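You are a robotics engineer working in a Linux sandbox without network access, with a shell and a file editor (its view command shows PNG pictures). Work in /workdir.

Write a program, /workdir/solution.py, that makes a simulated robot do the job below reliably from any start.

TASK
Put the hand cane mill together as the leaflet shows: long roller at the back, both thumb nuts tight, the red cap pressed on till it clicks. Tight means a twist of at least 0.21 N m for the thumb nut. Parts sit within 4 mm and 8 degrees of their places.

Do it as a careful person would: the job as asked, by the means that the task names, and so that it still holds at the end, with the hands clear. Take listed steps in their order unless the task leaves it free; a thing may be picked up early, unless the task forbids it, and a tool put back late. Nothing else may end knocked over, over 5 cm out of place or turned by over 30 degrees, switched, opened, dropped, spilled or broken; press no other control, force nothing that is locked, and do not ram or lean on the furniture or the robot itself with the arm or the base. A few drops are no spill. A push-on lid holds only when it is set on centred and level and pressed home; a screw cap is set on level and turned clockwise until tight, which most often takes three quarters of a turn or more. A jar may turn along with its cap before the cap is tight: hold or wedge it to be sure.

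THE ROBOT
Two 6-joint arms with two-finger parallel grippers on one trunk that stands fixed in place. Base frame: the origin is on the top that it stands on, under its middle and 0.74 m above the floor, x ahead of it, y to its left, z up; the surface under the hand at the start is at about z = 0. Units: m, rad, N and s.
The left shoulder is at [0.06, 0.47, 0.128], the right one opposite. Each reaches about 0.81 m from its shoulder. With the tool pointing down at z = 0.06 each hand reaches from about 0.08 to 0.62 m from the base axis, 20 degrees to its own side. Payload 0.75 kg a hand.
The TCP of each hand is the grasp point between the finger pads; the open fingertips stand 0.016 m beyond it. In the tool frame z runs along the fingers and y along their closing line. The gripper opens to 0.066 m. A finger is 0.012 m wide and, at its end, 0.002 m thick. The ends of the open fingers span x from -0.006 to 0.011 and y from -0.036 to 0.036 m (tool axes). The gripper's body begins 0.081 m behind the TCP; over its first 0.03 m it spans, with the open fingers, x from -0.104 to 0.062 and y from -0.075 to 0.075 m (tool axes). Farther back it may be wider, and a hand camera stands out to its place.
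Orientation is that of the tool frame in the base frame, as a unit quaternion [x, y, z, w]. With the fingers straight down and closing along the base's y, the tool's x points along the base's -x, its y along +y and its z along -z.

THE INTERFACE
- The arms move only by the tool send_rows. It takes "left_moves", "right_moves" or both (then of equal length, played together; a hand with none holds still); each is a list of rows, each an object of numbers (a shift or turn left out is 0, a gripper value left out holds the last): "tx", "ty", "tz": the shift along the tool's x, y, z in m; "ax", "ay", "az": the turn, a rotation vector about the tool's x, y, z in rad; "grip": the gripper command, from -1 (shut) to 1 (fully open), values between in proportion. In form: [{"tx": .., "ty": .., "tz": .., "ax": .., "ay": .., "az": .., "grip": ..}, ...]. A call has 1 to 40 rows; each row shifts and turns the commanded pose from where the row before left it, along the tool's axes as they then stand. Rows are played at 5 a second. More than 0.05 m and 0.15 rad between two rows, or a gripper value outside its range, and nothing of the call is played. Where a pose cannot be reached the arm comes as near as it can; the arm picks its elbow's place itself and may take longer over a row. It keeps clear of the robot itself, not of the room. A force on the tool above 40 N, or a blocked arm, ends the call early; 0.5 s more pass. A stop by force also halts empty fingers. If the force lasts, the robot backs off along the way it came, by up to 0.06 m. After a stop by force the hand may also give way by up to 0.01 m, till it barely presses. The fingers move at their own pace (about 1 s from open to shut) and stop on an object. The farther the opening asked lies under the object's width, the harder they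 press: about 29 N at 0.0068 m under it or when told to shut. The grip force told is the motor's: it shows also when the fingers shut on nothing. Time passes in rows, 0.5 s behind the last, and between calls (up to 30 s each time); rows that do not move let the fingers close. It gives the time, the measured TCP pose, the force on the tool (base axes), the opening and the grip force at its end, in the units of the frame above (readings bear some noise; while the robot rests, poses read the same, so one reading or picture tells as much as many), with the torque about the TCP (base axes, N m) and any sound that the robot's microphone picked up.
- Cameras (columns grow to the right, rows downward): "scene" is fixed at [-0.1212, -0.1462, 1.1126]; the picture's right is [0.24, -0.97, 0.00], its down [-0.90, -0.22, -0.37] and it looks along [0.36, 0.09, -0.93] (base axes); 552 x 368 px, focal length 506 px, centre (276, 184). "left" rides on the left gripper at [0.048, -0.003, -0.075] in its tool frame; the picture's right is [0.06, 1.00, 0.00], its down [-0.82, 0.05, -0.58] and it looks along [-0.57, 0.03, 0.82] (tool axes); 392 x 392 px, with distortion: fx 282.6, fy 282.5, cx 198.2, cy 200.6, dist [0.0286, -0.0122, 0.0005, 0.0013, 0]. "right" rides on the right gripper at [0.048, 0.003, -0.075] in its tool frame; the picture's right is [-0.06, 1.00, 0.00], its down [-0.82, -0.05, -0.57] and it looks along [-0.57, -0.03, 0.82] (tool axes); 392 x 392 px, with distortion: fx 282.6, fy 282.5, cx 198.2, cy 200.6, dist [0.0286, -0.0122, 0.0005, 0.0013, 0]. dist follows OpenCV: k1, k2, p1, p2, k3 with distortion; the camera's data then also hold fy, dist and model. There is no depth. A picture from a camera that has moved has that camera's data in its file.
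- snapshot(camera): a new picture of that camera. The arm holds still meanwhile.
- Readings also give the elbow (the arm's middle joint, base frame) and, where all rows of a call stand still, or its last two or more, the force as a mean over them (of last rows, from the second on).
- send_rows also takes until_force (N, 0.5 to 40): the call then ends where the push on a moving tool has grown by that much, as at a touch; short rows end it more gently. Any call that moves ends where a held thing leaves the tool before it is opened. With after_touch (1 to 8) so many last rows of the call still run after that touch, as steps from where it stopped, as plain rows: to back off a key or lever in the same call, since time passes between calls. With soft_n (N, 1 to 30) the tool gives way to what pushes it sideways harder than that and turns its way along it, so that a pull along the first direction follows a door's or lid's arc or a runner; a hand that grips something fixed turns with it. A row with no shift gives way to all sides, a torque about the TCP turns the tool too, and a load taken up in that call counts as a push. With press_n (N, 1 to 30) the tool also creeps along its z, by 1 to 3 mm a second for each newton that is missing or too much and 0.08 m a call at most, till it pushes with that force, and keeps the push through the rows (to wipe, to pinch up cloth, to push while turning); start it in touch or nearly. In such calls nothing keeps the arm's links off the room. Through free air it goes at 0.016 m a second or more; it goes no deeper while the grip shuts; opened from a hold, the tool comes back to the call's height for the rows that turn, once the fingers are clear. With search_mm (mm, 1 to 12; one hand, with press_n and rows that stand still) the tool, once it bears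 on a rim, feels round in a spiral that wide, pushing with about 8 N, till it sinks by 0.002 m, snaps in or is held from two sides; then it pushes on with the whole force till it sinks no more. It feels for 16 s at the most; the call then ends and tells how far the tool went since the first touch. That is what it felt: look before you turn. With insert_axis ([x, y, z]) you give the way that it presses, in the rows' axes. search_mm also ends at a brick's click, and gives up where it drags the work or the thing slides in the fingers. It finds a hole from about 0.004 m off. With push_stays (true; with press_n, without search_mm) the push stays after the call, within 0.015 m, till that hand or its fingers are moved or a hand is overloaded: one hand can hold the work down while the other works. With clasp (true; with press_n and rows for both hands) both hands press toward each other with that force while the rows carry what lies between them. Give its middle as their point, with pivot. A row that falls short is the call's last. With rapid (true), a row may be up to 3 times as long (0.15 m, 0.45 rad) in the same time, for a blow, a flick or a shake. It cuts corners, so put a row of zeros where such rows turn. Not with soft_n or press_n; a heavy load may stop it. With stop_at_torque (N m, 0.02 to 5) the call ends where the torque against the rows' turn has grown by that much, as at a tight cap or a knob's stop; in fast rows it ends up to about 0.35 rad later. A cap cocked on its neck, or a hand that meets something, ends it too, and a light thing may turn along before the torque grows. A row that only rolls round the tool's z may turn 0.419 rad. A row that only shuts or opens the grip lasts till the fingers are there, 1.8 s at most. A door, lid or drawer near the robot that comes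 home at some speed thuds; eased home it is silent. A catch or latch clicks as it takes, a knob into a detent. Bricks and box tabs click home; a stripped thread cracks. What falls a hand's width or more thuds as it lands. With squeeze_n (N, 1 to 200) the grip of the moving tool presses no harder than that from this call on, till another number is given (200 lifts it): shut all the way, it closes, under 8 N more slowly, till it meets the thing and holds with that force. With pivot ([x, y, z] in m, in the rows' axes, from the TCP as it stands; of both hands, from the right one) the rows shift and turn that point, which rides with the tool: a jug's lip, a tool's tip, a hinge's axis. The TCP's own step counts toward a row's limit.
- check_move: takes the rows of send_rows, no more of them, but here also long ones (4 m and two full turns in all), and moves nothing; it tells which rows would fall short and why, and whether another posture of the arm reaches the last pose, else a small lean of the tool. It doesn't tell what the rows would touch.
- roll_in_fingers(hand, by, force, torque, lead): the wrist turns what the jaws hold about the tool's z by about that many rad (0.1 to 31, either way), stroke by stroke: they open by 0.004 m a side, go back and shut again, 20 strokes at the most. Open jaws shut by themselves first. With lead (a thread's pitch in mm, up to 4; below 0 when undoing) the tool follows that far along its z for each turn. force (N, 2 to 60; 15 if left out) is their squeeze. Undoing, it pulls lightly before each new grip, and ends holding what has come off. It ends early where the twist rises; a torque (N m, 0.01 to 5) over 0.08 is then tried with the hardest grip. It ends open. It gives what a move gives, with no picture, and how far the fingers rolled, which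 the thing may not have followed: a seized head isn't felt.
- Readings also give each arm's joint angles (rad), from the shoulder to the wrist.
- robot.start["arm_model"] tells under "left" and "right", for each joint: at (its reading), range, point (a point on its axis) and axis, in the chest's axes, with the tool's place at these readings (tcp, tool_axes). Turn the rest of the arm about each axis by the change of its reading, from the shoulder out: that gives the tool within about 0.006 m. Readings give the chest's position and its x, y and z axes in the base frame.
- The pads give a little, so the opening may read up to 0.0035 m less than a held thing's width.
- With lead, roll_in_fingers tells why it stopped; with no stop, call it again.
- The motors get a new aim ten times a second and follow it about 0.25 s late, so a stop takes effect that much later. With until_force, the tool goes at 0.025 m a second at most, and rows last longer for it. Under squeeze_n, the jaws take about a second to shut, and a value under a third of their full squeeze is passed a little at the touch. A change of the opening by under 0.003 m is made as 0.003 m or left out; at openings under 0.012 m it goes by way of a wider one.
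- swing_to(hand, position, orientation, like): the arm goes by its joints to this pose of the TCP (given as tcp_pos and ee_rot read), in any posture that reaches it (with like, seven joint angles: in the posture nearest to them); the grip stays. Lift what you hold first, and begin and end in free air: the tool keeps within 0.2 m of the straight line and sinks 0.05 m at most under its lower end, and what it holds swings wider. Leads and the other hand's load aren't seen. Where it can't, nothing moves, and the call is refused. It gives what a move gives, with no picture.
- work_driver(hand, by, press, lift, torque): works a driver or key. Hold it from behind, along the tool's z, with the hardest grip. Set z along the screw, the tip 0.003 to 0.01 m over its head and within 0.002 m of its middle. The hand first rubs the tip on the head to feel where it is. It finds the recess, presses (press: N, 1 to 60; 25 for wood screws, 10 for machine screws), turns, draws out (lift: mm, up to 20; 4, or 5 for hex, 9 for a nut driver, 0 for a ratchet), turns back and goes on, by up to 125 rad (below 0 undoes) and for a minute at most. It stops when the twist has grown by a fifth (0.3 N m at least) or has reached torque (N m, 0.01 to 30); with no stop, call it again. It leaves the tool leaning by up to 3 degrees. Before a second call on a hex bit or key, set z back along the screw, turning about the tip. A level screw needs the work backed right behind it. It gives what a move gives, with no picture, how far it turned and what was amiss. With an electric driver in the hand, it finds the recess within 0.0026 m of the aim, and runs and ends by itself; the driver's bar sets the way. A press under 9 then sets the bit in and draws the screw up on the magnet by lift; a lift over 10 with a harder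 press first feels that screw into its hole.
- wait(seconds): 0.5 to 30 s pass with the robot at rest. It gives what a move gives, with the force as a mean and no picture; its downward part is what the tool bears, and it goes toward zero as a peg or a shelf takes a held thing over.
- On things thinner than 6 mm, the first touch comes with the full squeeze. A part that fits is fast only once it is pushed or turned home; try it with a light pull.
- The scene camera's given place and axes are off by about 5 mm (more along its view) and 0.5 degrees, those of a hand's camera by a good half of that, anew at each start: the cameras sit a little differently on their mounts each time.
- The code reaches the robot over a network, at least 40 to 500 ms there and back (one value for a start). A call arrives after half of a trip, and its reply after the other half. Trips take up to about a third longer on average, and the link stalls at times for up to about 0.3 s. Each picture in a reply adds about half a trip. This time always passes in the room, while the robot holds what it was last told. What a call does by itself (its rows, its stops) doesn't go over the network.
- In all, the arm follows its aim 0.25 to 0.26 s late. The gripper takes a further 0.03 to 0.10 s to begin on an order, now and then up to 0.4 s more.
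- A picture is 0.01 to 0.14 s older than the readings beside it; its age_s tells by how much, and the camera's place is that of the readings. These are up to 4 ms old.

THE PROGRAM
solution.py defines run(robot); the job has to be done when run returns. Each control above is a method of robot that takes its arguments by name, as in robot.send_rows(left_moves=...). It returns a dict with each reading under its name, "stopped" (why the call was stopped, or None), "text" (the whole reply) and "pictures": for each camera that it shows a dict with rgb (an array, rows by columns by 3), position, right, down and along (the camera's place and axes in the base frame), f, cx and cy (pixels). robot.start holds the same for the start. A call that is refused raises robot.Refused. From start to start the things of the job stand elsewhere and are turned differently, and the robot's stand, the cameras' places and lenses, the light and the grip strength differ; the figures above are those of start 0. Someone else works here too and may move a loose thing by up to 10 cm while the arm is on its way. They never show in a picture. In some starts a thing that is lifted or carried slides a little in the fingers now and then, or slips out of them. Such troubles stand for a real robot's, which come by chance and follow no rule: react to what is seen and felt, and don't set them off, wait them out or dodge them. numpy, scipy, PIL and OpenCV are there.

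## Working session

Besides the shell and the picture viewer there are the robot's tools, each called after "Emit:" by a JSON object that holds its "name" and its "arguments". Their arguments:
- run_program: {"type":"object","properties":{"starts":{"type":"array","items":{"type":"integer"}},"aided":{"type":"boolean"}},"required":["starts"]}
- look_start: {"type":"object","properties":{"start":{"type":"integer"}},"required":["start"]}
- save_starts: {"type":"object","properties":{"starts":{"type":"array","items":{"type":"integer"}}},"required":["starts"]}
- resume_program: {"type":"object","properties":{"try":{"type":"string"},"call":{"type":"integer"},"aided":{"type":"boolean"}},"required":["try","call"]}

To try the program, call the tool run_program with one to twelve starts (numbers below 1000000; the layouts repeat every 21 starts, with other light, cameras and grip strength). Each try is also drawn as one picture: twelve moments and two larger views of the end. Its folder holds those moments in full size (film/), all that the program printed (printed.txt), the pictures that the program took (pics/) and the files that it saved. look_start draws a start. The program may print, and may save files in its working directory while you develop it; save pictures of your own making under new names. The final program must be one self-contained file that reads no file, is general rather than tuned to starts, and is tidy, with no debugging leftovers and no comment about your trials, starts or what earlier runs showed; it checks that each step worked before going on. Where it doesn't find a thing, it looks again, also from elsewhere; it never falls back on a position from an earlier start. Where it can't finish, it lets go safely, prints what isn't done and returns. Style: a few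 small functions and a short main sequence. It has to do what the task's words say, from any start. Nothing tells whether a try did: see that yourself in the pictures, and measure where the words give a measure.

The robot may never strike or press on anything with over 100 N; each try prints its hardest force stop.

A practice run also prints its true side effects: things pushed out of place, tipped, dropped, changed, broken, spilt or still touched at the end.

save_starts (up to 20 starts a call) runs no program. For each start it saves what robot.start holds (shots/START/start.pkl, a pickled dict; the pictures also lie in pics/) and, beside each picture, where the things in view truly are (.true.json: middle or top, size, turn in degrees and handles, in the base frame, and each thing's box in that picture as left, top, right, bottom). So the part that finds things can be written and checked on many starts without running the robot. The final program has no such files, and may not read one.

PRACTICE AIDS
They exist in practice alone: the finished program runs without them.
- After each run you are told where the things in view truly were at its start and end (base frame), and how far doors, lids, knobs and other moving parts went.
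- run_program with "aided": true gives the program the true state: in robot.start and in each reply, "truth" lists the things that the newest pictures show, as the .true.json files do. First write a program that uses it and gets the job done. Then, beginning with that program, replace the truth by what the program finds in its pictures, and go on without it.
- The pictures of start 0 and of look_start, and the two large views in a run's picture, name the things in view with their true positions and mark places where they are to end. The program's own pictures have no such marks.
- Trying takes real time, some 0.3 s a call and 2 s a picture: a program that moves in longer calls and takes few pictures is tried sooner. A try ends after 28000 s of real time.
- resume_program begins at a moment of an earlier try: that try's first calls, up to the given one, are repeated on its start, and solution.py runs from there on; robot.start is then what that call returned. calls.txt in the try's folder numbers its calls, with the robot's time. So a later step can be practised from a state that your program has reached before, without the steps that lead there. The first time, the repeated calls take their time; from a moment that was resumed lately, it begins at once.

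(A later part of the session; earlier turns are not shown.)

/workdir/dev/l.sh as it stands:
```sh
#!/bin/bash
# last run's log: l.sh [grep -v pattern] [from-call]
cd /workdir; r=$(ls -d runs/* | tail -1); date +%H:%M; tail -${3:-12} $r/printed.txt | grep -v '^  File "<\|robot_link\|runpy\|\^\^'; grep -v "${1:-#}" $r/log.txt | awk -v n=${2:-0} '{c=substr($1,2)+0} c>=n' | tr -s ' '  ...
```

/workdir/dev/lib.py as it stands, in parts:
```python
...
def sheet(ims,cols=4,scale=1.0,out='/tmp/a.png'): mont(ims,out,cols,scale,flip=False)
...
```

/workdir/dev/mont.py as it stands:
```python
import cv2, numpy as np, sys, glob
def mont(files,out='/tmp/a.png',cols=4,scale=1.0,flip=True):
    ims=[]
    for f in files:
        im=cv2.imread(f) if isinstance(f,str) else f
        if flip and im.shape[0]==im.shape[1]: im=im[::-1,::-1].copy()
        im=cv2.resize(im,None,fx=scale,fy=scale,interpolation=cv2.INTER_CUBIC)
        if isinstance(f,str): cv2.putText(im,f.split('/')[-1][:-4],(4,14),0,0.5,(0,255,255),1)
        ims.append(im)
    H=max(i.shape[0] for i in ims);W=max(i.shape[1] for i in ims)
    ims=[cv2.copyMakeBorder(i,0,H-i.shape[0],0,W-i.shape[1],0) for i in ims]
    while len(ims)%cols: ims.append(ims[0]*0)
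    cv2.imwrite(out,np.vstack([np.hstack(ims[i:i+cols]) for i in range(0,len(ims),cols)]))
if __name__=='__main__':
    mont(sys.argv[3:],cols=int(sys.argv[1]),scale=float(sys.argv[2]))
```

Emit:
{"name": "resume_program", "arguments": {"try": "022_start2", "call": 430, "aided": true}}

```text
start 2: the program ran to its end; ended at 1225 s after 75 calls; force stops 0; side effects: none; picture: runs/026_start2/film.png
truly, at the start (base frame, m): mill foot middle [0.266, 0.056, 0.061], turned -94.0 degrees; bush middle [0.398, -0.049, 0.011], turned -22.0 degrees; long roller middle [0.47, 0.342, 0.07], turned 164.0 degrees; drive gear middle [0.277, -0.279, 0.012], turned 80.0 degrees; bush middle [0.287, 0.333, 0.011], turned -63.0 degrees; short roller middle [0.554, 0.37, 0.052], turned 95.0 degrees; gear middle [0.033, -0.114, 0.008], turned 13.0 degrees; bush middle [0.173, 0.396, 0.011], turned -124.0 degrees; short roller middle [0.219, 0.252, 0.052], turned -6.0 degrees; gear middle [0.257, -0.467, 0.008], turned -113.0 degrees; spacer middle [0.139, 0.164, 0.034], turned 12.0 degrees; spacer middle [0.236, 0.304, 0.034], turned 5.0 degrees; strainer cup middle [0.427, 0.075, 0.015], turned 86.0 degrees; bearing plate middle [0.391, -0.329, 0.018], turned -94.0 degrees; crank middle [0.249, -0.343, 0.032], turned 176.0 degrees; thumb nut middle [0.349, -0.157, 0.008], turned -8.0 degrees
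truly, at the end (base frame, m): mill foot middle [0.265, 0.056, 0.061], turned -94.0 degrees; long roller middle [0.478, 0.433, 0.022], turned 175.0 degrees; drive gear middle [0.277, -0.279, 0.012], turned 80.0 degrees; bush middle [0.276, 0.095, 0.028], turned -138.0 degrees; short roller middle [0.3, -0.024, 0.052], turned 29.0 degrees; gear middle [0.033, -0.114, 0.008], turned 13.0 degrees; bush middle [0.269, 0.017, 0.028], turned -80.0 degrees; short roller middle [0.216, 0.256, 0.052], turned -7.0 degrees; gear middle [0.257, -0.467, 0.008], turned -113.0 degrees; spacer middle [0.277, -0.05, 0.064], turned -3.0 degrees; strainer cup middle [0.241, 0.057, 0.031], turned 100.0 degrees; bearing plate middle [0.284, 0.056, 0.103], turned -94.0 degrees; crank middle [0.249, -0.343, 0.032], turned 176.0 degrees; thumb nut middle [0.277, -0.05, 0.115], turned 7.0 degrees; thumb nut middle [0.104, -0.29, 0.008], turned -84.0 degrees; crank cap middle [0.27, 0.499, 0.009], turned 142.0 degrees
nut [([104.9, 11.4, 115.0], 101.0, 0), ([356.4, -144.5, 8.0], 10.0, 0)] 75
wall 318 cpu 6 {'send_rows': (55, 293), 'snapshot': (19, 17), 'swing_to': (1, 3)}
```

```bash
cd /workdir && W=190 dev/l.sh '#\|ROBOT send_rows stops' 14 0
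```

```text
13:38
c14 over [ 0. 0. 17.] [-0.25 0.62 18.96 0.31 -0.17 -0.21]
c15 down 16.0 [ 0.44 -0.34 15.57 -0.05 -0.13 -0.04] [-0.6, -1.4, 2.0]
c16 down 13.0 [ 0.67 -0.6 12.17 -0.07 -0.01 -0.13] [1.5, 1.1, 2.9]
c17 down 10.0 [ 1.42 -0.45 10.06 0.04 0.01 -0.18] [2.5, 1.9, 8.5]
c18 down 7.0 [ 1.42 -0.45 10.06 0.04 0.01 -0.18] [1.6, 0.6, 11.8]
c19 LOAD nut 0.62 [ 0.76 -0.04 -0.99 -0.06 0.57 -0.22] 30.2
c19 SEEN [ 1.48 -0.42 9.94 -0.49 0.48 0. ]
c19 IN pecks 1
c21 rows 1 None q6 -0.058 aim -0.057 F [1.2, 1.1, 0.9] T [-0.17, 0.0, 0.04] w 30.2 24.0 p [278.19 -51.85 135.9 ] 1114.9
c22 rows 7 None q6 2.742 aim 2.751 F [-0.8, 0.4, 3.8] T [-0.28, 0.11, 0.02] w 30.2 23.8 p [277.89 -52.95 135.3 ] 1117.1
c23 total 2.799703307585937 ([104.9, 11.4, 122.0], -46.0, 0)
c24 rows 21 None q6 -2.743 aim -2.741 F [1.9, 1.6, 3.0] T [-0.18, -0.02, -0.01] w 31.0 16.0 p [278.68 -51.65 135.1 ] 1124.1
c25 rows 14 None q6 2.738 aim 2.751 F [1.4, 3.9, 0.2] T [-0.18, 0.06, 0.03] w 31.3 16.1 p [278.18 -51.35 134.4 ] 1127.6
c26 total 8.2807582601761 ([104.9, 11.4, 121.0], 1.0, 0)
c27 rows 21 None q6 -2.735 aim -2.737 F [1.7, 2.5, 3.6] T [-0.16, 0.01, 0.0] w 30.4 13.3 p [278.58 -51.75 134.11] 1134.6
c28 rows 14 None q6 2.738 aim 2.748 F [0.7, 0.6, 1.5] T [-0.25, 0.06, 0.01] w 30.4 13.3 p [277.88 -51.75 133.41] 1138.2
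c29 total 13.753481491730891 ([104.9, 11.4, 120.0], 47.0, 0)
c30 rows 21 None q6 -2.739 aim -2.74 F [0.6, 1.2, 1.6] T [-0.02, 0.06, 0.01] w 31.0 15.1 p [278.77 -51.96 133. ] 1144.4
c31 rows 14 None q6 2.738 aim 2.749 F [1.2, 2.4, 0.3] T [-0.16, 0.0, 0.04] w 30.7 15.2 p [278.07 -51.15 132.41] 1147.9
c32 total 19.230100072362728 ([104.9, 11.4, 119.0], 97.0, 0)
c33 rows 21 None q6 -2.737 aim -2.738 F [0.1, -2.4, 0.5] T [-0.02, -0.08, -0.03] w 31.0 15.4 p [278.28 -52.15 131.81] 1154.1
c34 rows 14 None q6 2.737 aim 2.749 F [0.5, 0.9, 0.9] T [-0.22, 0.07, 0.04] w 30.7 15.3 p [277.97 -51.95 131.31] 1157.6
c35 total 24.704758981815175 ([104.9, 11.4, 117.0], 142.0, 0)
c36 rows 21 None q6 -2.74 aim -2.738 F [0.3, 1.9, -0.4] T [0.08, 0.05, 0.03] w 30.4 13.4 p [279.56 -51.45 130.92] 1163.8
c37 rows 13 None q6 2.557 aim 2.567 F [2.0, 3.1, 0.2] T [-0.19, 0.03, 0.03] w 30.4 13.0 p [277.67 -50.64 130.52] 1167.2
c38 total 30.00225168034502 ([104.9, 11.4, 116.0], 202.0, 0)
c39 rows 20 None q6 -2.739 aim -2.74 F [0.3, 2.4, 3.9] T [-0.16, 0.08, 0.0] w 30.4 13.6 p [278.87 -51.85 129.92] 1173.1
c40 rows 1 None q6 -2.74 aim -2.74 F [-1.0, -1.3, 0.8] T [0.01, 0.0, -0.04] w 30.2 23.4 p [278.86 -51.85 129.91] 1174.2
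c41 rows 5 None q6 -2.352 aim -2.34 F [1.2, 1.9, 5.6] T [-0.29, -0.07, 0.01] w 30.2 22.9 p [279.07 -52.25 129.82] 1175.9
c42 rows 5 None q6 -1.954 aim -1.94 F [1.2, 0.9, 4.1] T [-0.24, -0.06, 0.03] w 30.2 22.8 p [279.27 -52.45 129.72] 1177.7
c43 rows 5 None q6 -1.549 aim -1.54 F [-2.0, -4.1, 0.6] T [-0.21, 0.0, 0.02] w 30.2 23.1 p [279.07 -52.95 129.62] 1179.4
c44 rows 5 None q6 -1.15 aim -1.14 F [-1.5, -3.9, 0.4] T [-0.14, 0.07, 0.02] w 30.2 22.9 p [278.67 -53.15 129.62] 1181.1
c45 rows 5 None q6 -0.755 aim -0.74 F [-1.3, -3.5, 0.1] T [0.02, -0.11, 0.03] w 30.2 23.8 p [278.27 -53.35 129.51] 1182.8
c46 rows 5 None q6 -0.357 aim -0.34 F [-2.5, -5.7, 0.0] T [0.03, -0.19, 0.01] w 30.2 23.3 p [277.77 -53.46 129.3 ] 1184.5
c47 rows 5 None q6 0.045 aim 0.06 F [0.4, 0.3, 4.4] T [-0.26, 0.05, 0.04] w 30.2 23.3 p [277.38 -53.26 129.2 ] 1186.2
c48 rows 5 None q6 0.442 aim 0.46 F [-1.2, -2.2, -0.3] T [-0.27, -0.1, 0.03] w 30.2 23.3 p [277.08 -53.16 129.2 ] 1188.0
c49 rows 5 None q6 0.842 aim 0.86 F [-1.2, 0.1, 0.2] T [-0.36, -0.11, 0.07] w 30.2 23.4 p [276.97 -52.75 129.1 ] 1189.7
c50 rows 5 None q6 1.245 aim 1.26 F [1.0, 0.7, -0.6] T [-0.41, -0.03, 0.05] w 30.2 23.3 p [276.87 -52.15 129.2 ] 1191.4
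c51 rows 5 None q6 1.647 aim 1.66 F [-0.1, 0.6, -0.3] T [-0.44, 0.07, 0.05] w 30.2 23.4 p [277.07 -51.75 129.21] 1193.1
c52 rows 5 None q6 2.048 aim 2.06 F [0.0, -0.4, 0.5] T [-0.03, 0.13, 0.05] w 30.2 23.4 p [277.47 -51.45 129.01] 1194.8
c53 rows 5 None q6 2.446 aim 2.46 F [-0.6, -0.4, 0.0] T [-0.07, 0.16, 0.03] w 30.2 23.4 p [277.86 -51.35 128.91] 1196.5
c54 rows 20 None q6 -2.742 aim -2.736 F [-0.8, -0.6, -0.1] T [0.03, -0.09, -0.01] w 30.2 24.1 p [278.57 -52.05 129.11] 1202.2
c55 rows 5 None q6 -2.35 aim -2.336 F [0.7, 1.9, 3.6] T [-0.34, -0.02, 0.04] w 30.2 24.0 p [278.67 -52.25 129.01] 1203.9
c56 rows 5 None q6 -1.955 aim -1.936 F [0.4, -1.7, 2.6] T [-0.25, -0.06, 0.04] w 30.2 24.4 p [278.67 -52.45 128.91] 1205.6
c57 rows 5 None q6 -1.549 aim -1.536 F [-1.5, -1.3, 2.2] T [-0.22, -0.01, 0.07] w 30.2 24.2 p [278.47 -52.55 128.91] 1207.3
c58 rows 5 None q6 -1.155 aim -1.136 F [-0.3, -0.7, 1.8] T [-0.2, -0.02, 0.07] w 30.2 24.8 p [278.37 -52.65 128.81] 1209.0
c59 rows 5 None q6 -0.751 aim -0.736 F [-1.3, -1.6, -0.5] T [-0.04, -0.16, 0.0] w 30.2 23.9 p [278.17 -52.75 128.8 ] 1210.8
c60 rows 5 None q6 -0.359 aim -0.336 F [-1.0, -1.9, -0.4] T [-0.01, -0.26, 0.03] w 30.2 23.2 p [277.97 -52.85 128.7 ] 1212.5
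c61 rows 5 None q6 0.02 aim 0.064 F [-0.4, -1.4, 0.3] T [-0.09, -0.16, 0.27] w 30.2 23.9 p [277.67 -52.86 128.6 ] 1214.2
c62 total 37.95095800279773 ([104.9, 11.4, 115.0], 111.0, 0)
c63 rows 1 None q6 0.064 aim 0.114 F [0.3, -1.2, 0.9] T [-0.02, -0.06, 0.3] w 30.2 24.2 p [277.67 -52.86 128.6 ] 1215.4
c64 total 37.99490497072271 ([104.9, 11.4, 115.0], 108.0, 0)
c65 rows 1 None q6 0.11 aim 0.164 F [0.0, -1.3, -1.0] T [-0.05, -0.02, 0.4] w 30.2 23.8 p [277.67 -52.75 128.61] 1216.6
c66 total 38.041698050353624 ([104.9, 11.4, 115.0], 106.0, 0)
c67 rows 1 None q6 0.153 aim 0.214 F [0.2, -1.0, -0.3] T [-0.02, -0.01, 0.44] w 30.2 24.3 p [277.67 -52.75 128.61] 1217.8
c68 total 38.08466194799151 ([104.9, 11.4, 115.0], 104.0, 0)
c69 rows 1 None q6 0.202 aim 0.264 F [-0.4, -1.8, 0.6] T [0.0, -0.02, 0.46] w 30.2 24.0 p [277.67 -52.75 128.61] 1219.0
c70 total 38.13301228253732 ([104.9, 11.4, 115.0], 103.0, 0)
c71 rows 1 None q6 0.244 aim 0.314 F [0.1, -2.4, 0.1] T [0.03, -0.1, 0.51] w 30.2 24.0 p [277.67 -52.75 128.61] 1220.2
c72 total 38.17510772951388 ([104.9, 11.4, 115.0], 101.0, 0)
c75 RESULT nut 0.62 [ 1.44 0.29 1.94 0.1 0.01 -0.34] [([104.9, 11.4, 115.0], 101.0, 0), ([356.4, -144.5, 8.0], 10.0, 0)]
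```

```bash
cd /workdir/dev && python3 - <<'E'
from lib import *
ims=[cv2.imread(glob.glob(f'/workdir/shots/{s}/pics/*scene.png')[0]) for s in (1,3,5,7,8,10,13,14,17,18,19,6)]
sheet(ims,3,0.95)
E
```

```text
(no output)
```

View /tmp/a.png

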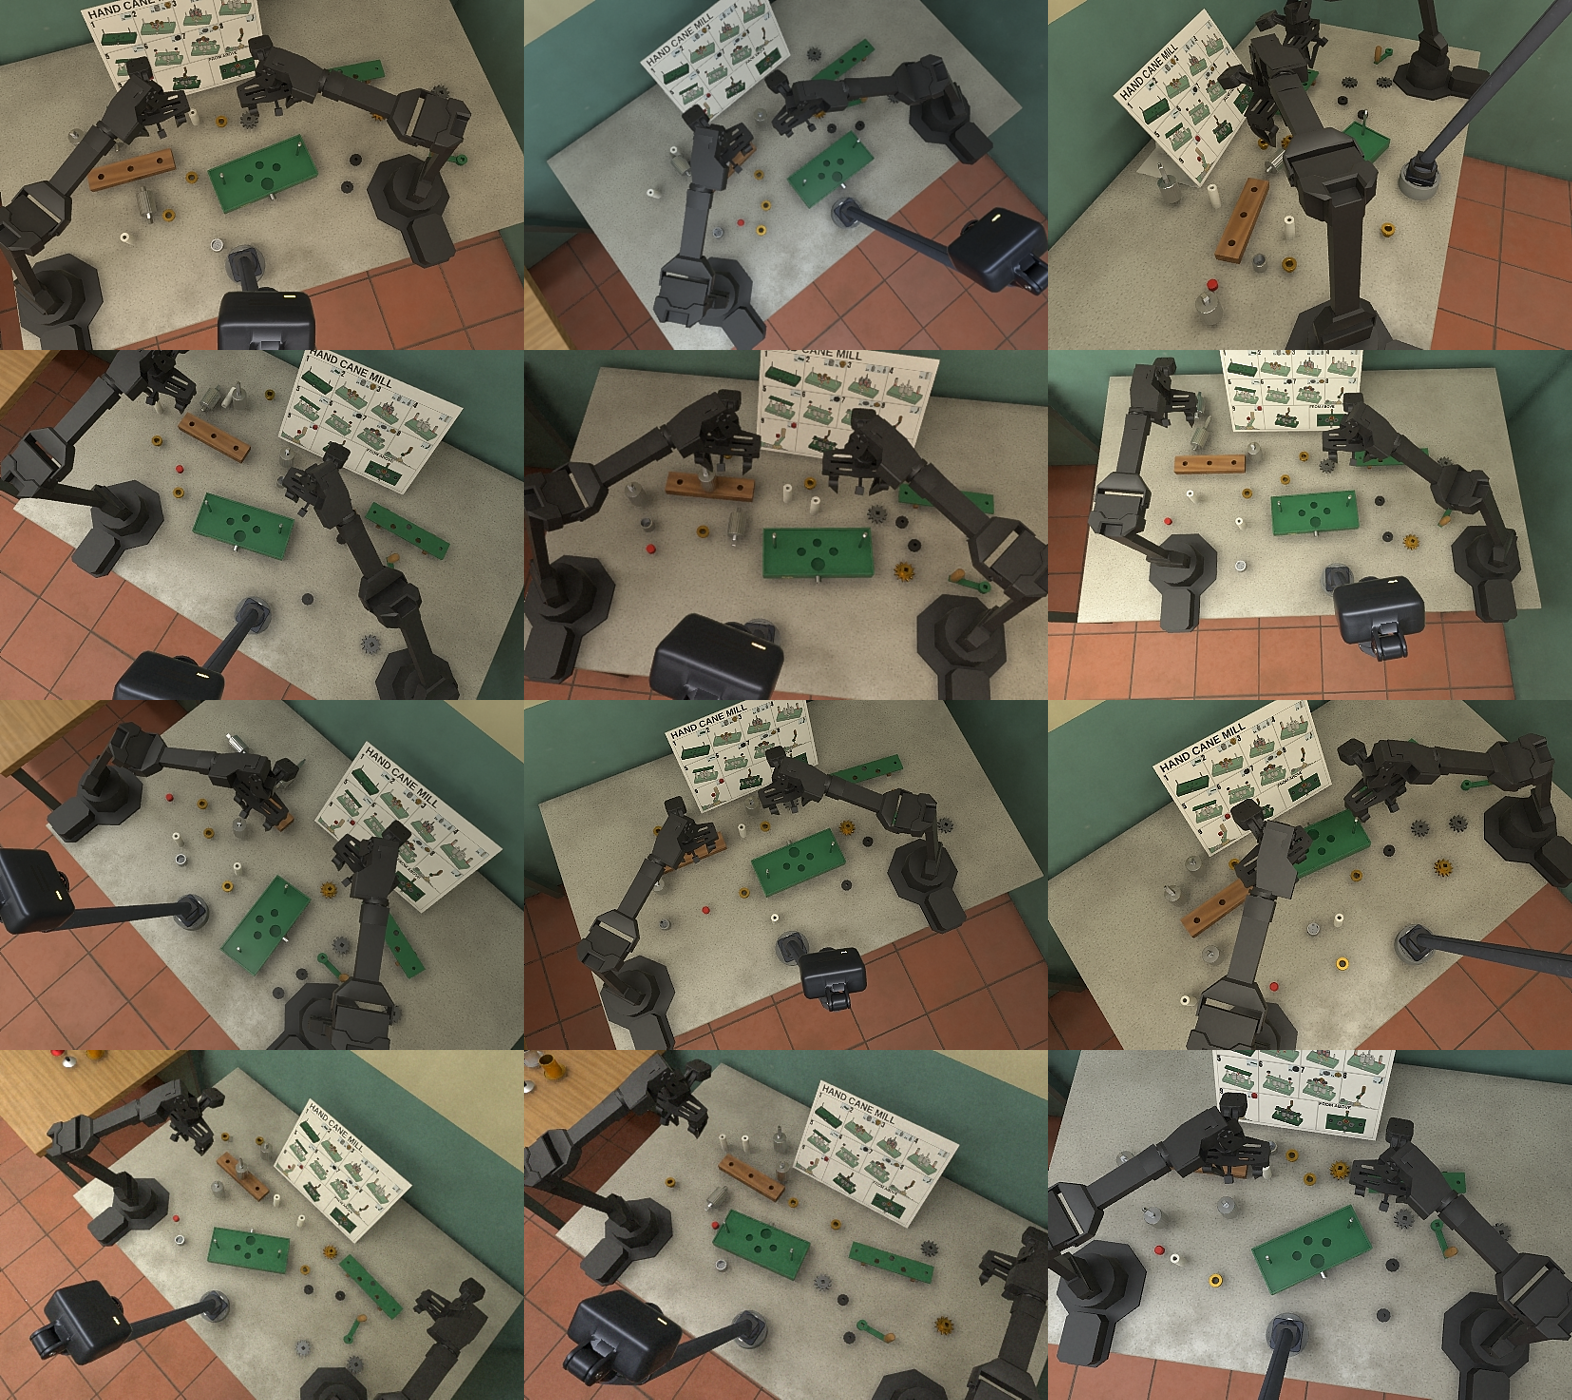

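```bash
cd /workdir && wc -l src/*.py dev/*.py && cat src/a_geometry.py src/b_shapes.py src/c_parts.py
```

```text
    74 src/a_geometry.py
   156 src/b_shapes.py
    60 src/c_parts.py
   141 src/d_vision.py
   155 src/e_arm.py
   145 src/f_bench.py
    61 src/g_plan.py
   168 src/h_hands.py
    13 dev/an1.py
    23 dev/an10.py
    17 dev/an11.py
    14 dev/an12.py
    10 dev/an13.py
    19 dev/an14.py
    23 dev/an15.py
    26 dev/an2.py
    37 dev/an20.py
    11 dev/an21.py
    24 dev/an22.py
    17 dev/an23.py
    31 dev/an3.py
    23 dev/an4.py
    15 dev/an5.py
    34 dev/an6.py
    21 dev/an7.py
    30 dev/an8.py
    45 dev/an9.py
    47 dev/base.py
    43 dev/dims.py
    41 dev/footcal.py
    17 dev/footcal2.py
    16 dev/footcal3.py
    32 dev/kin.py
    21 dev/lay.py
    82 dev/lib.py
    23 dev/m1.py
    26 dev/m2.py
    22 dev/m3.py
    34 dev/meas.py
    15 dev/mont.py
    21 dev/plantest.py
    16 dev/plot.py
    48 dev/proto.py
    38 dev/proto2.py
    13 dev/studs.py
    14 dev/t1.py
    35 dev/t2.py
    22 dev/t3.py
   250 dev/vis.py
  2269 total
"""Puts the hand cane mill together. Lengths are in mm, angles in rad, poses are 4 x 4 matrices."""
import copy
import itertools
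from collections import namedtuple
from functools import cached_property, lru_cache

import cv2
import numpy as np
from scipy.optimize import least_squares
from scipy.spatial import ConvexHull
from scipy.spatial.transform import Rotation

DEG = np.pi / 180
inv, norm = np.linalg.inv, np.linalg.norm


class Trouble(Exception):
    """A step did not go as planned."""


# ---------------------------------------------------------------- poses

def frame(shift=(0, 0, 0), turn=(0, 0, 0)):
    pose = np.eye(4)
    pose[:3, :3] = cv2.Rodrigues(np.array(turn, float))[0]
    pose[:3, 3] = shift
    return pose


def spin(angle, at=(0, 0, 0)):
    return frame(at, (0, 0, angle))


def above(pose, height):
    return frame((0, 0, height)) @ pose


def apply(pose, points):
    return np.asarray(points) @ pose[:3, :3].T + pose[:3, 3]


def nudge(step):
    return frame(step[:3], step[3:])


def gap(a, b):
    """The shift and turn, in a's axes, that lead from pose a to pose b."""
    step = inv(a) @ b
    return np.r_[step[:3, 3], Rotation.from_matrix(step[:3, :3]).as_rotvec()]


def wrap(angle, period=2 * np.pi):
    return (angle + period / 2) % period - period / 2


def yaw_of(pose):
    return np.arctan2(pose[1, 0] - pose[0, 1], pose[0, 0] + pose[1, 1])


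def tilt_of(pose):
    return np.arccos(np.clip(pose[2, 2], -1, 1))


def length(vectors):
    return np.sqrt(np.einsum('...i,...i', vectors, vectors))


def unit(vectors):
    return vectors / (length(vectors)[..., None] + 1e-12)


def tool_axes(heading, lean):
    """Fingers down, leaning toward the heading, closing across it; the camera is on the rear side."""
    return spin(heading) @ frame(turn=(0, np.pi - lean, 0))


# ---------------------------------------------------------------- shapes

ANY, DARK, LIGHT, GREEN, BRASS, RED, UNSEEN = range(7)
COLOUR_STEPS = np.array([[0, 0, 0], [-.58, -.58, -.58], [.58, .58, .58], [-1, 1.2, -.2], [.8, .4, -1.2],
                         [1.2, -.8, -.4]], np.float32)


def bounds(points):
    middle = (points.min(0) + points.max(0)) / 2
    return middle, norm(points - middle, axis=1).max()


class Solid:
    """A convex body. Its cue tells how its colour differs from what lies behind it."""

    def __init__(self, points, cue=ANY):
        self.points, self.cue = np.array(points, float), cue
        hull = ConvexHull(self.points)
        self.planes = np.unique(hull.equations.round(5), axis=0)
        faces, edges = hull.equations[:, :3], []
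        for i, k in itertools.product(range(len(faces)), range(3)):
            j = hull.neighbors[i, k]
            if j > i and faces[i] @ faces[j] < 0.9999:
                a, b = self.points[np.delete(hull.simplices[i], k)]
                forward = np.cross(faces[i], faces[j]) @ (b - a) > 0
                edges.append([a, b, faces[i], faces[j]] if forward else [b, a, faces[i], faces[j]])
        self.edges = np.array(edges)
        self.middle, self.radius = bounds(self.points)

    def moved(self, pose):
        twin = copy.copy(self)
        twin.points, twin.middle, twin.planes = apply(pose, self.points), apply(pose, self.middle), self.planes @ inv(pose)
        twin.edges = self.edges @ pose[:3, :3].T + np.outer([1, 1, 0, 0], pose[:3, 3])
        return twin

    def contour(self, eye):
        """The edges that bound the body as seen from the eye, all running the same way round."""
        front = ((eye - self.edges[:, :1]) * self.edges[:, 2:]).sum(2) > 0
        return np.concatenate([self.edges[front[:, 0] & ~front[:, 1], :2],
                               self.edges[front[:, 1] & ~front[:, 0], 1::-1]])

    def hides(self, eye, points, pad):
        rate = (points - eye) @ self.planes[:, :3].T + 1e-9
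        cross = (pad - self.planes @ np.r_[eye, 1]) / rate
        return np.where(rate < 0, cross, 0).max(1).clip(0) < np.where(rate > 0, cross, 1).min(1).clip(None, 1)

    def distance(self, points):
        return (points @ self.planes[:, :3].T + self.planes[:, 3]).max(1)


class Shape:
    """Solids, with marks on them (closed lines such as the mouths of holes) and skins that only give contours."""

    def __init__(self, *solids, marks=(), skins=()):
        self.solids, self.marks, self.skins = solids, marks, skins
        self.drawn = [solid for solid in (*solids, *skins) if solid.cue != UNSEEN]
        self.points = np.vstack([solid.points for solid in solids])
        self.middle, self.radius = bounds(self.points)
        self.height = self.points[:, 2].max()

    @cached_property
    def cloud(self):
        """Points along all edges, a few millimetres apart."""
        points = np.vstack([np.linspace(a, b, int(norm(b - a) / 4) + 2)
                            for solid in self.solids for a, b in solid.edges[:, :2]])
        return points[np.unique(np.round(points / 3), axis=0, return_index=True)[1]]

    def hides(self, eye, points, pad):
        hidden, rays = np.zeros(len(points), bool), unit(points - eye)
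        for solid in self.solids:
            ahead = solid.middle - eye
            near = ~hidden & (ahead @ ahead - (rays @ ahead) ** 2 < (solid.radius + 1) ** 2)
            if near.any():
                hidden[near] = solid.hides(eye, points[near], pad)
        return hidden

    def distance(self, points):
        return np.min([solid.distance(points) for solid in self.solids], 0)

    def outline(self, eye, step):
        """Points on the edges that show from the eye, with their directions and cues."""
        lines = [(solid.contour(eye), solid.cue) for solid in self.drawn]
        solid_count = sum(len(ends) for ends, _ in lines)
        lines += [(np.stack([loop, np.roll(loop, -1, 0)], 1), cue) for loop, cue in self.marks]
        ends = np.concatenate([ends for ends, _ in lines])
        cues = np.concatenate([np.full(len(ends), cue) for ends, cue in lines])
        run = ends[:, 1] - ends[:, 0]
        reached = np.cumsum(norm(run, axis=1))
        marks = np.arange(step / 2, reached[-1], step)
        i = np.searchsorted(reached, marks)
        along = unit(run[i])
        points = ends[i, 1] - along * (reached[i] - marks)[:, None]
        beside = points + 0.2 * unit(np.cross(points - eye, along))
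        inner = (i < solid_count) & self.hides(eye, 3 * beside - 2 * eye, 0)
        shown = ~self.hides(eye, np.where((i < solid_count)[:, None], beside, points), -0.1)
        return points[shown], along[shown], np.where(inner, ANY, cues[i])[shown]


def merged(parts):
    """One shape made of several, given as (shape, pose)."""
    return Shape(*[solid.moved(pose) for shape, pose in parts for solid in shape.solids],
                 marks=[(apply(pose, loop), cue) for shape, pose in parts for loop, cue in shape.marks],
                 skins=[skin.moved(pose) for shape, pose in parts for skin in shape.skins])


def circle(radius, z, x=0, y=0, sides=40):
    angles = np.arange(sides) * 2 * np.pi / sides
    return np.c_[x + radius * np.cos(angles), y + radius * np.sin(angles), np.full(sides, z)]


def square(side, z):
    return np.array([[1, 1, 0], [-1, 1, 0], [-1, -1, 0], [1, -1, 0]]) * side / 2 + [0, 0, z]


def rod(*rings, at=(0, 0), cue=ANY):
    """A round body through rings given as (radius, height)."""
    return Solid(np.vstack([circle(radius, z, *at) for radius, z in rings]), cue)


def box(xs, ys, zs, cue=ANY):
    return Solid(list(itertools.product(xs, ys, zs)), cue)


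FINGER = [(-1.7, 8.2, -0.06, 1.65, 16.1), (-14.8, 15.4, 3.6, 17.6, -20), (-26, 21, 6.6, 32, -50), (-16, 16, 9, 38, -81)]


def fingers(width, sections=FINGER):
    """Both fingers, from their cross-sections: the spans in x and y at each z."""
    return [Solid([(x, side * (width / 2 + y), z) for *spans, z in sections
                   for x, y in itertools.product(spans[:2], spans[2:])], DARK) for side in (-1, 1)]


HAND_BODY = (box((-30, 30), (-75, 75), (-108, -81)), box((30, 62), (-13, 13), (-100, -72)),
             box((-114, -30), (-23, 23), (-142, -98)), box((-42, 25), (-35, 35), (-235, -108)))
UPPER_ARM = Shape(box((-25, 30), (-35, 35), (130, 330)), box((-25, 90), (-45, 45), (265, 335)))
FOREARM = Shape(box((-28, 28), (-40, 40), (0, 320)))


@lru_cache
def hand(width):
    return Shape(*fingers(width), *HAND_BODY)


def clearance(movers, obstacles):
    """The least distance between two sets of (shape, pose), up to 30; the table counts too."""
    least = 30
    for shape, pose in movers:
        corners, back = apply(pose, shape.points), inv(pose)
        least = min(least, corners[:, 2].min() + 8)
        for other, place in obstacles:
            if shape.distance(apply(back @ place, other.middle[None]))[0] < other.radius + least:
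                least = min(least, shape.distance(apply(back @ place, other.cloud)).min(),
                            other.distance(apply(inv(place), corners)).min())
    return least


# ---------------------------------------------------------------- the mill's parts

FLOOR = 30
BEARINGS = [(0, 22.6), (-39.85, -0.45), (39.85, -0.45)]
STUDS = [(-105.3, 11.25), (105.3, 11.25)]
CUP_SEAT = (0, -33)
PLATE_Y = 11.4


def roller(top, *extra):
    return Shape(rod((6.5, 0), (7.5, 1), (7.5, 17)), rod((21.3, 17), (22, 17.7), (22, 73.7), (21.3, 74.4)),
                 rod((7.5, 74.4), (7.5, 86.5)), Solid(np.r_[square(9.9, 86.5), square(9.9, top - 1), square(8, top)]), *extra,
                 marks=[(circle(21.3, 74.4), ANY)])


def gear(top):
    flank = [(18, 2.7), (20.5, 2.6), (23, 2.1), (25.9, 0.8)]
    tooth = [(r, -w, 11.8) for r, w in flank] + [(r, w, 11.8) for r, w in flank[::-1]]
    teeth = np.vstack([apply(spin(k * 30 * DEG), tooth) for k in range(12)])
    blades = [box((18, 25.5), (-0.8, 0.8), (0, 11.8), UNSEEN).moved(spin(k * 30 * DEG)) for k in range(12)]
    return Shape(rod((18, 0), (18, 11.8), cue=UNSEEN), rod((13, 11.8), (13, top)), *blades,
                 marks=[(teeth, ANY), (square(10.5, top), DARK)])


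SHAPES = {
    'foot': Shape(box((-134.9, 134.9), (-60.9, 60.9), (3.6, FLOOR), UNSEEN),
                  *[box((-134.9, 134.9), (y * 56.2, y * 60.9), (FLOOR, 35), UNSEEN) for y in (-1, 1)],
                  *[box((x * 130.2, x * 134.9), (-60.9, 60.9), (FLOOR, 35), UNSEEN) for x in (-1, 1)],
                  *[rod((3.9, FLOOR), (3.9, 120), (2.9, 121), at=stud) for stud in STUDS],
                  skins=[box((-134.9, 134.9), (-60.9, 60.9), (3.6, 35), GREEN)],
                  marks=[(circle(11.3, FLOOR, *at), DARK) for at in BEARINGS]
                  + [(circle(17.2, FLOOR, *CUP_SEAT), DARK)]),
    'bush': Shape(rod((10.2, 0), (11, .8), (11, 13.5), cue=BRASS), rod((16, 13.5), (16, 21.9), (15.4, 22.5), cue=BRASS),
                  marks=[(circle(8.6, 22.5), ANY)]),
    'cup': Shape(rod((14, 0), (16, 2), (16, 29.3), (15.3, 30)), marks=[(circle(12.9, 30), DARK)]),
    'short roller': roller(104),
    'long roller': roller(128.5, rod((3.4, 128.5), (3.4, 137), (1.8, 139.3))),
    'spacer': Shape(rod((11, 0), (11, 69), cue=LIGHT), marks=[(circle(5, 69), DARK)]),
    'plate': Shape(box((-123, 123), (-27, 27), (0, 8), GREEN),
                   marks=[(circle(8.1, 8, x, y - PLATE_Y), ANY) for x, y in BEARINGS]
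                   + [(circle(4.5, 8, x, y - PLATE_Y), ANY) for x, y in STUDS]),
    'nut': Shape(rod((11, 0), (11, 6), cue=DARK), rod((15.9, 6), (15.9, 16), cue=DARK),
                 marks=[(circle(4, 16), DARK), (circle(15.8, 16), DARK)]),
    'gear': gear(15),
    'drive gear': gear(24),
    'crank': Shape(rod((14, 0), (14, 16), cue=GREEN), box((0, 86), (-7.5, 7.5), (0, 6.5), GREEN),
                   rod((7.3, 6.5), (10.8, 14), (10.8, 58), (7.9, 63), at=(76.5, 0), cue=BRASS),
                   marks=[(square(10.4, 16), DARK)]),
    'cap': Shape(rod((10, 0), (10, 14), (7.5, 17), cue=RED)),
    'rack': Shape(box((-118, 118), (-29, 29), (0, 19), BRASS), marks=[(circle(8.6, 19, x), DARK) for x in (-82, 0, 82)]),
    'leaflet': Shape(Solid([(x, y, z) for x, z in ((0, 0), (100, 285), (200, 0)) for y in (-212, 212)], LIGHT)),
}

# How a part is held: its width there, how far down the fingertips go, the degrees between its flats (0 if round).
Hold = namedtuple('Hold', 'width tips flats')
HOLDS = {'cup': Hold(32, 19, 0), 'bush': Hold(32, 16, 0), 'short roller': Hold(10, 90, 90), 'long roller': Hold(10, 108, 90),
         'spacer': Hold(22, 48, 0), 'plate': Hold(54, 1, 180), 'nut': Hold(32, 6, 0), 'gear': Hold(52, 2.5, 30),
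         'drive gear': Hold(26, 14.5, 0), 'crank': Hold(28, 7, 0), 'cap': Hold(20, 4, 0)}
```

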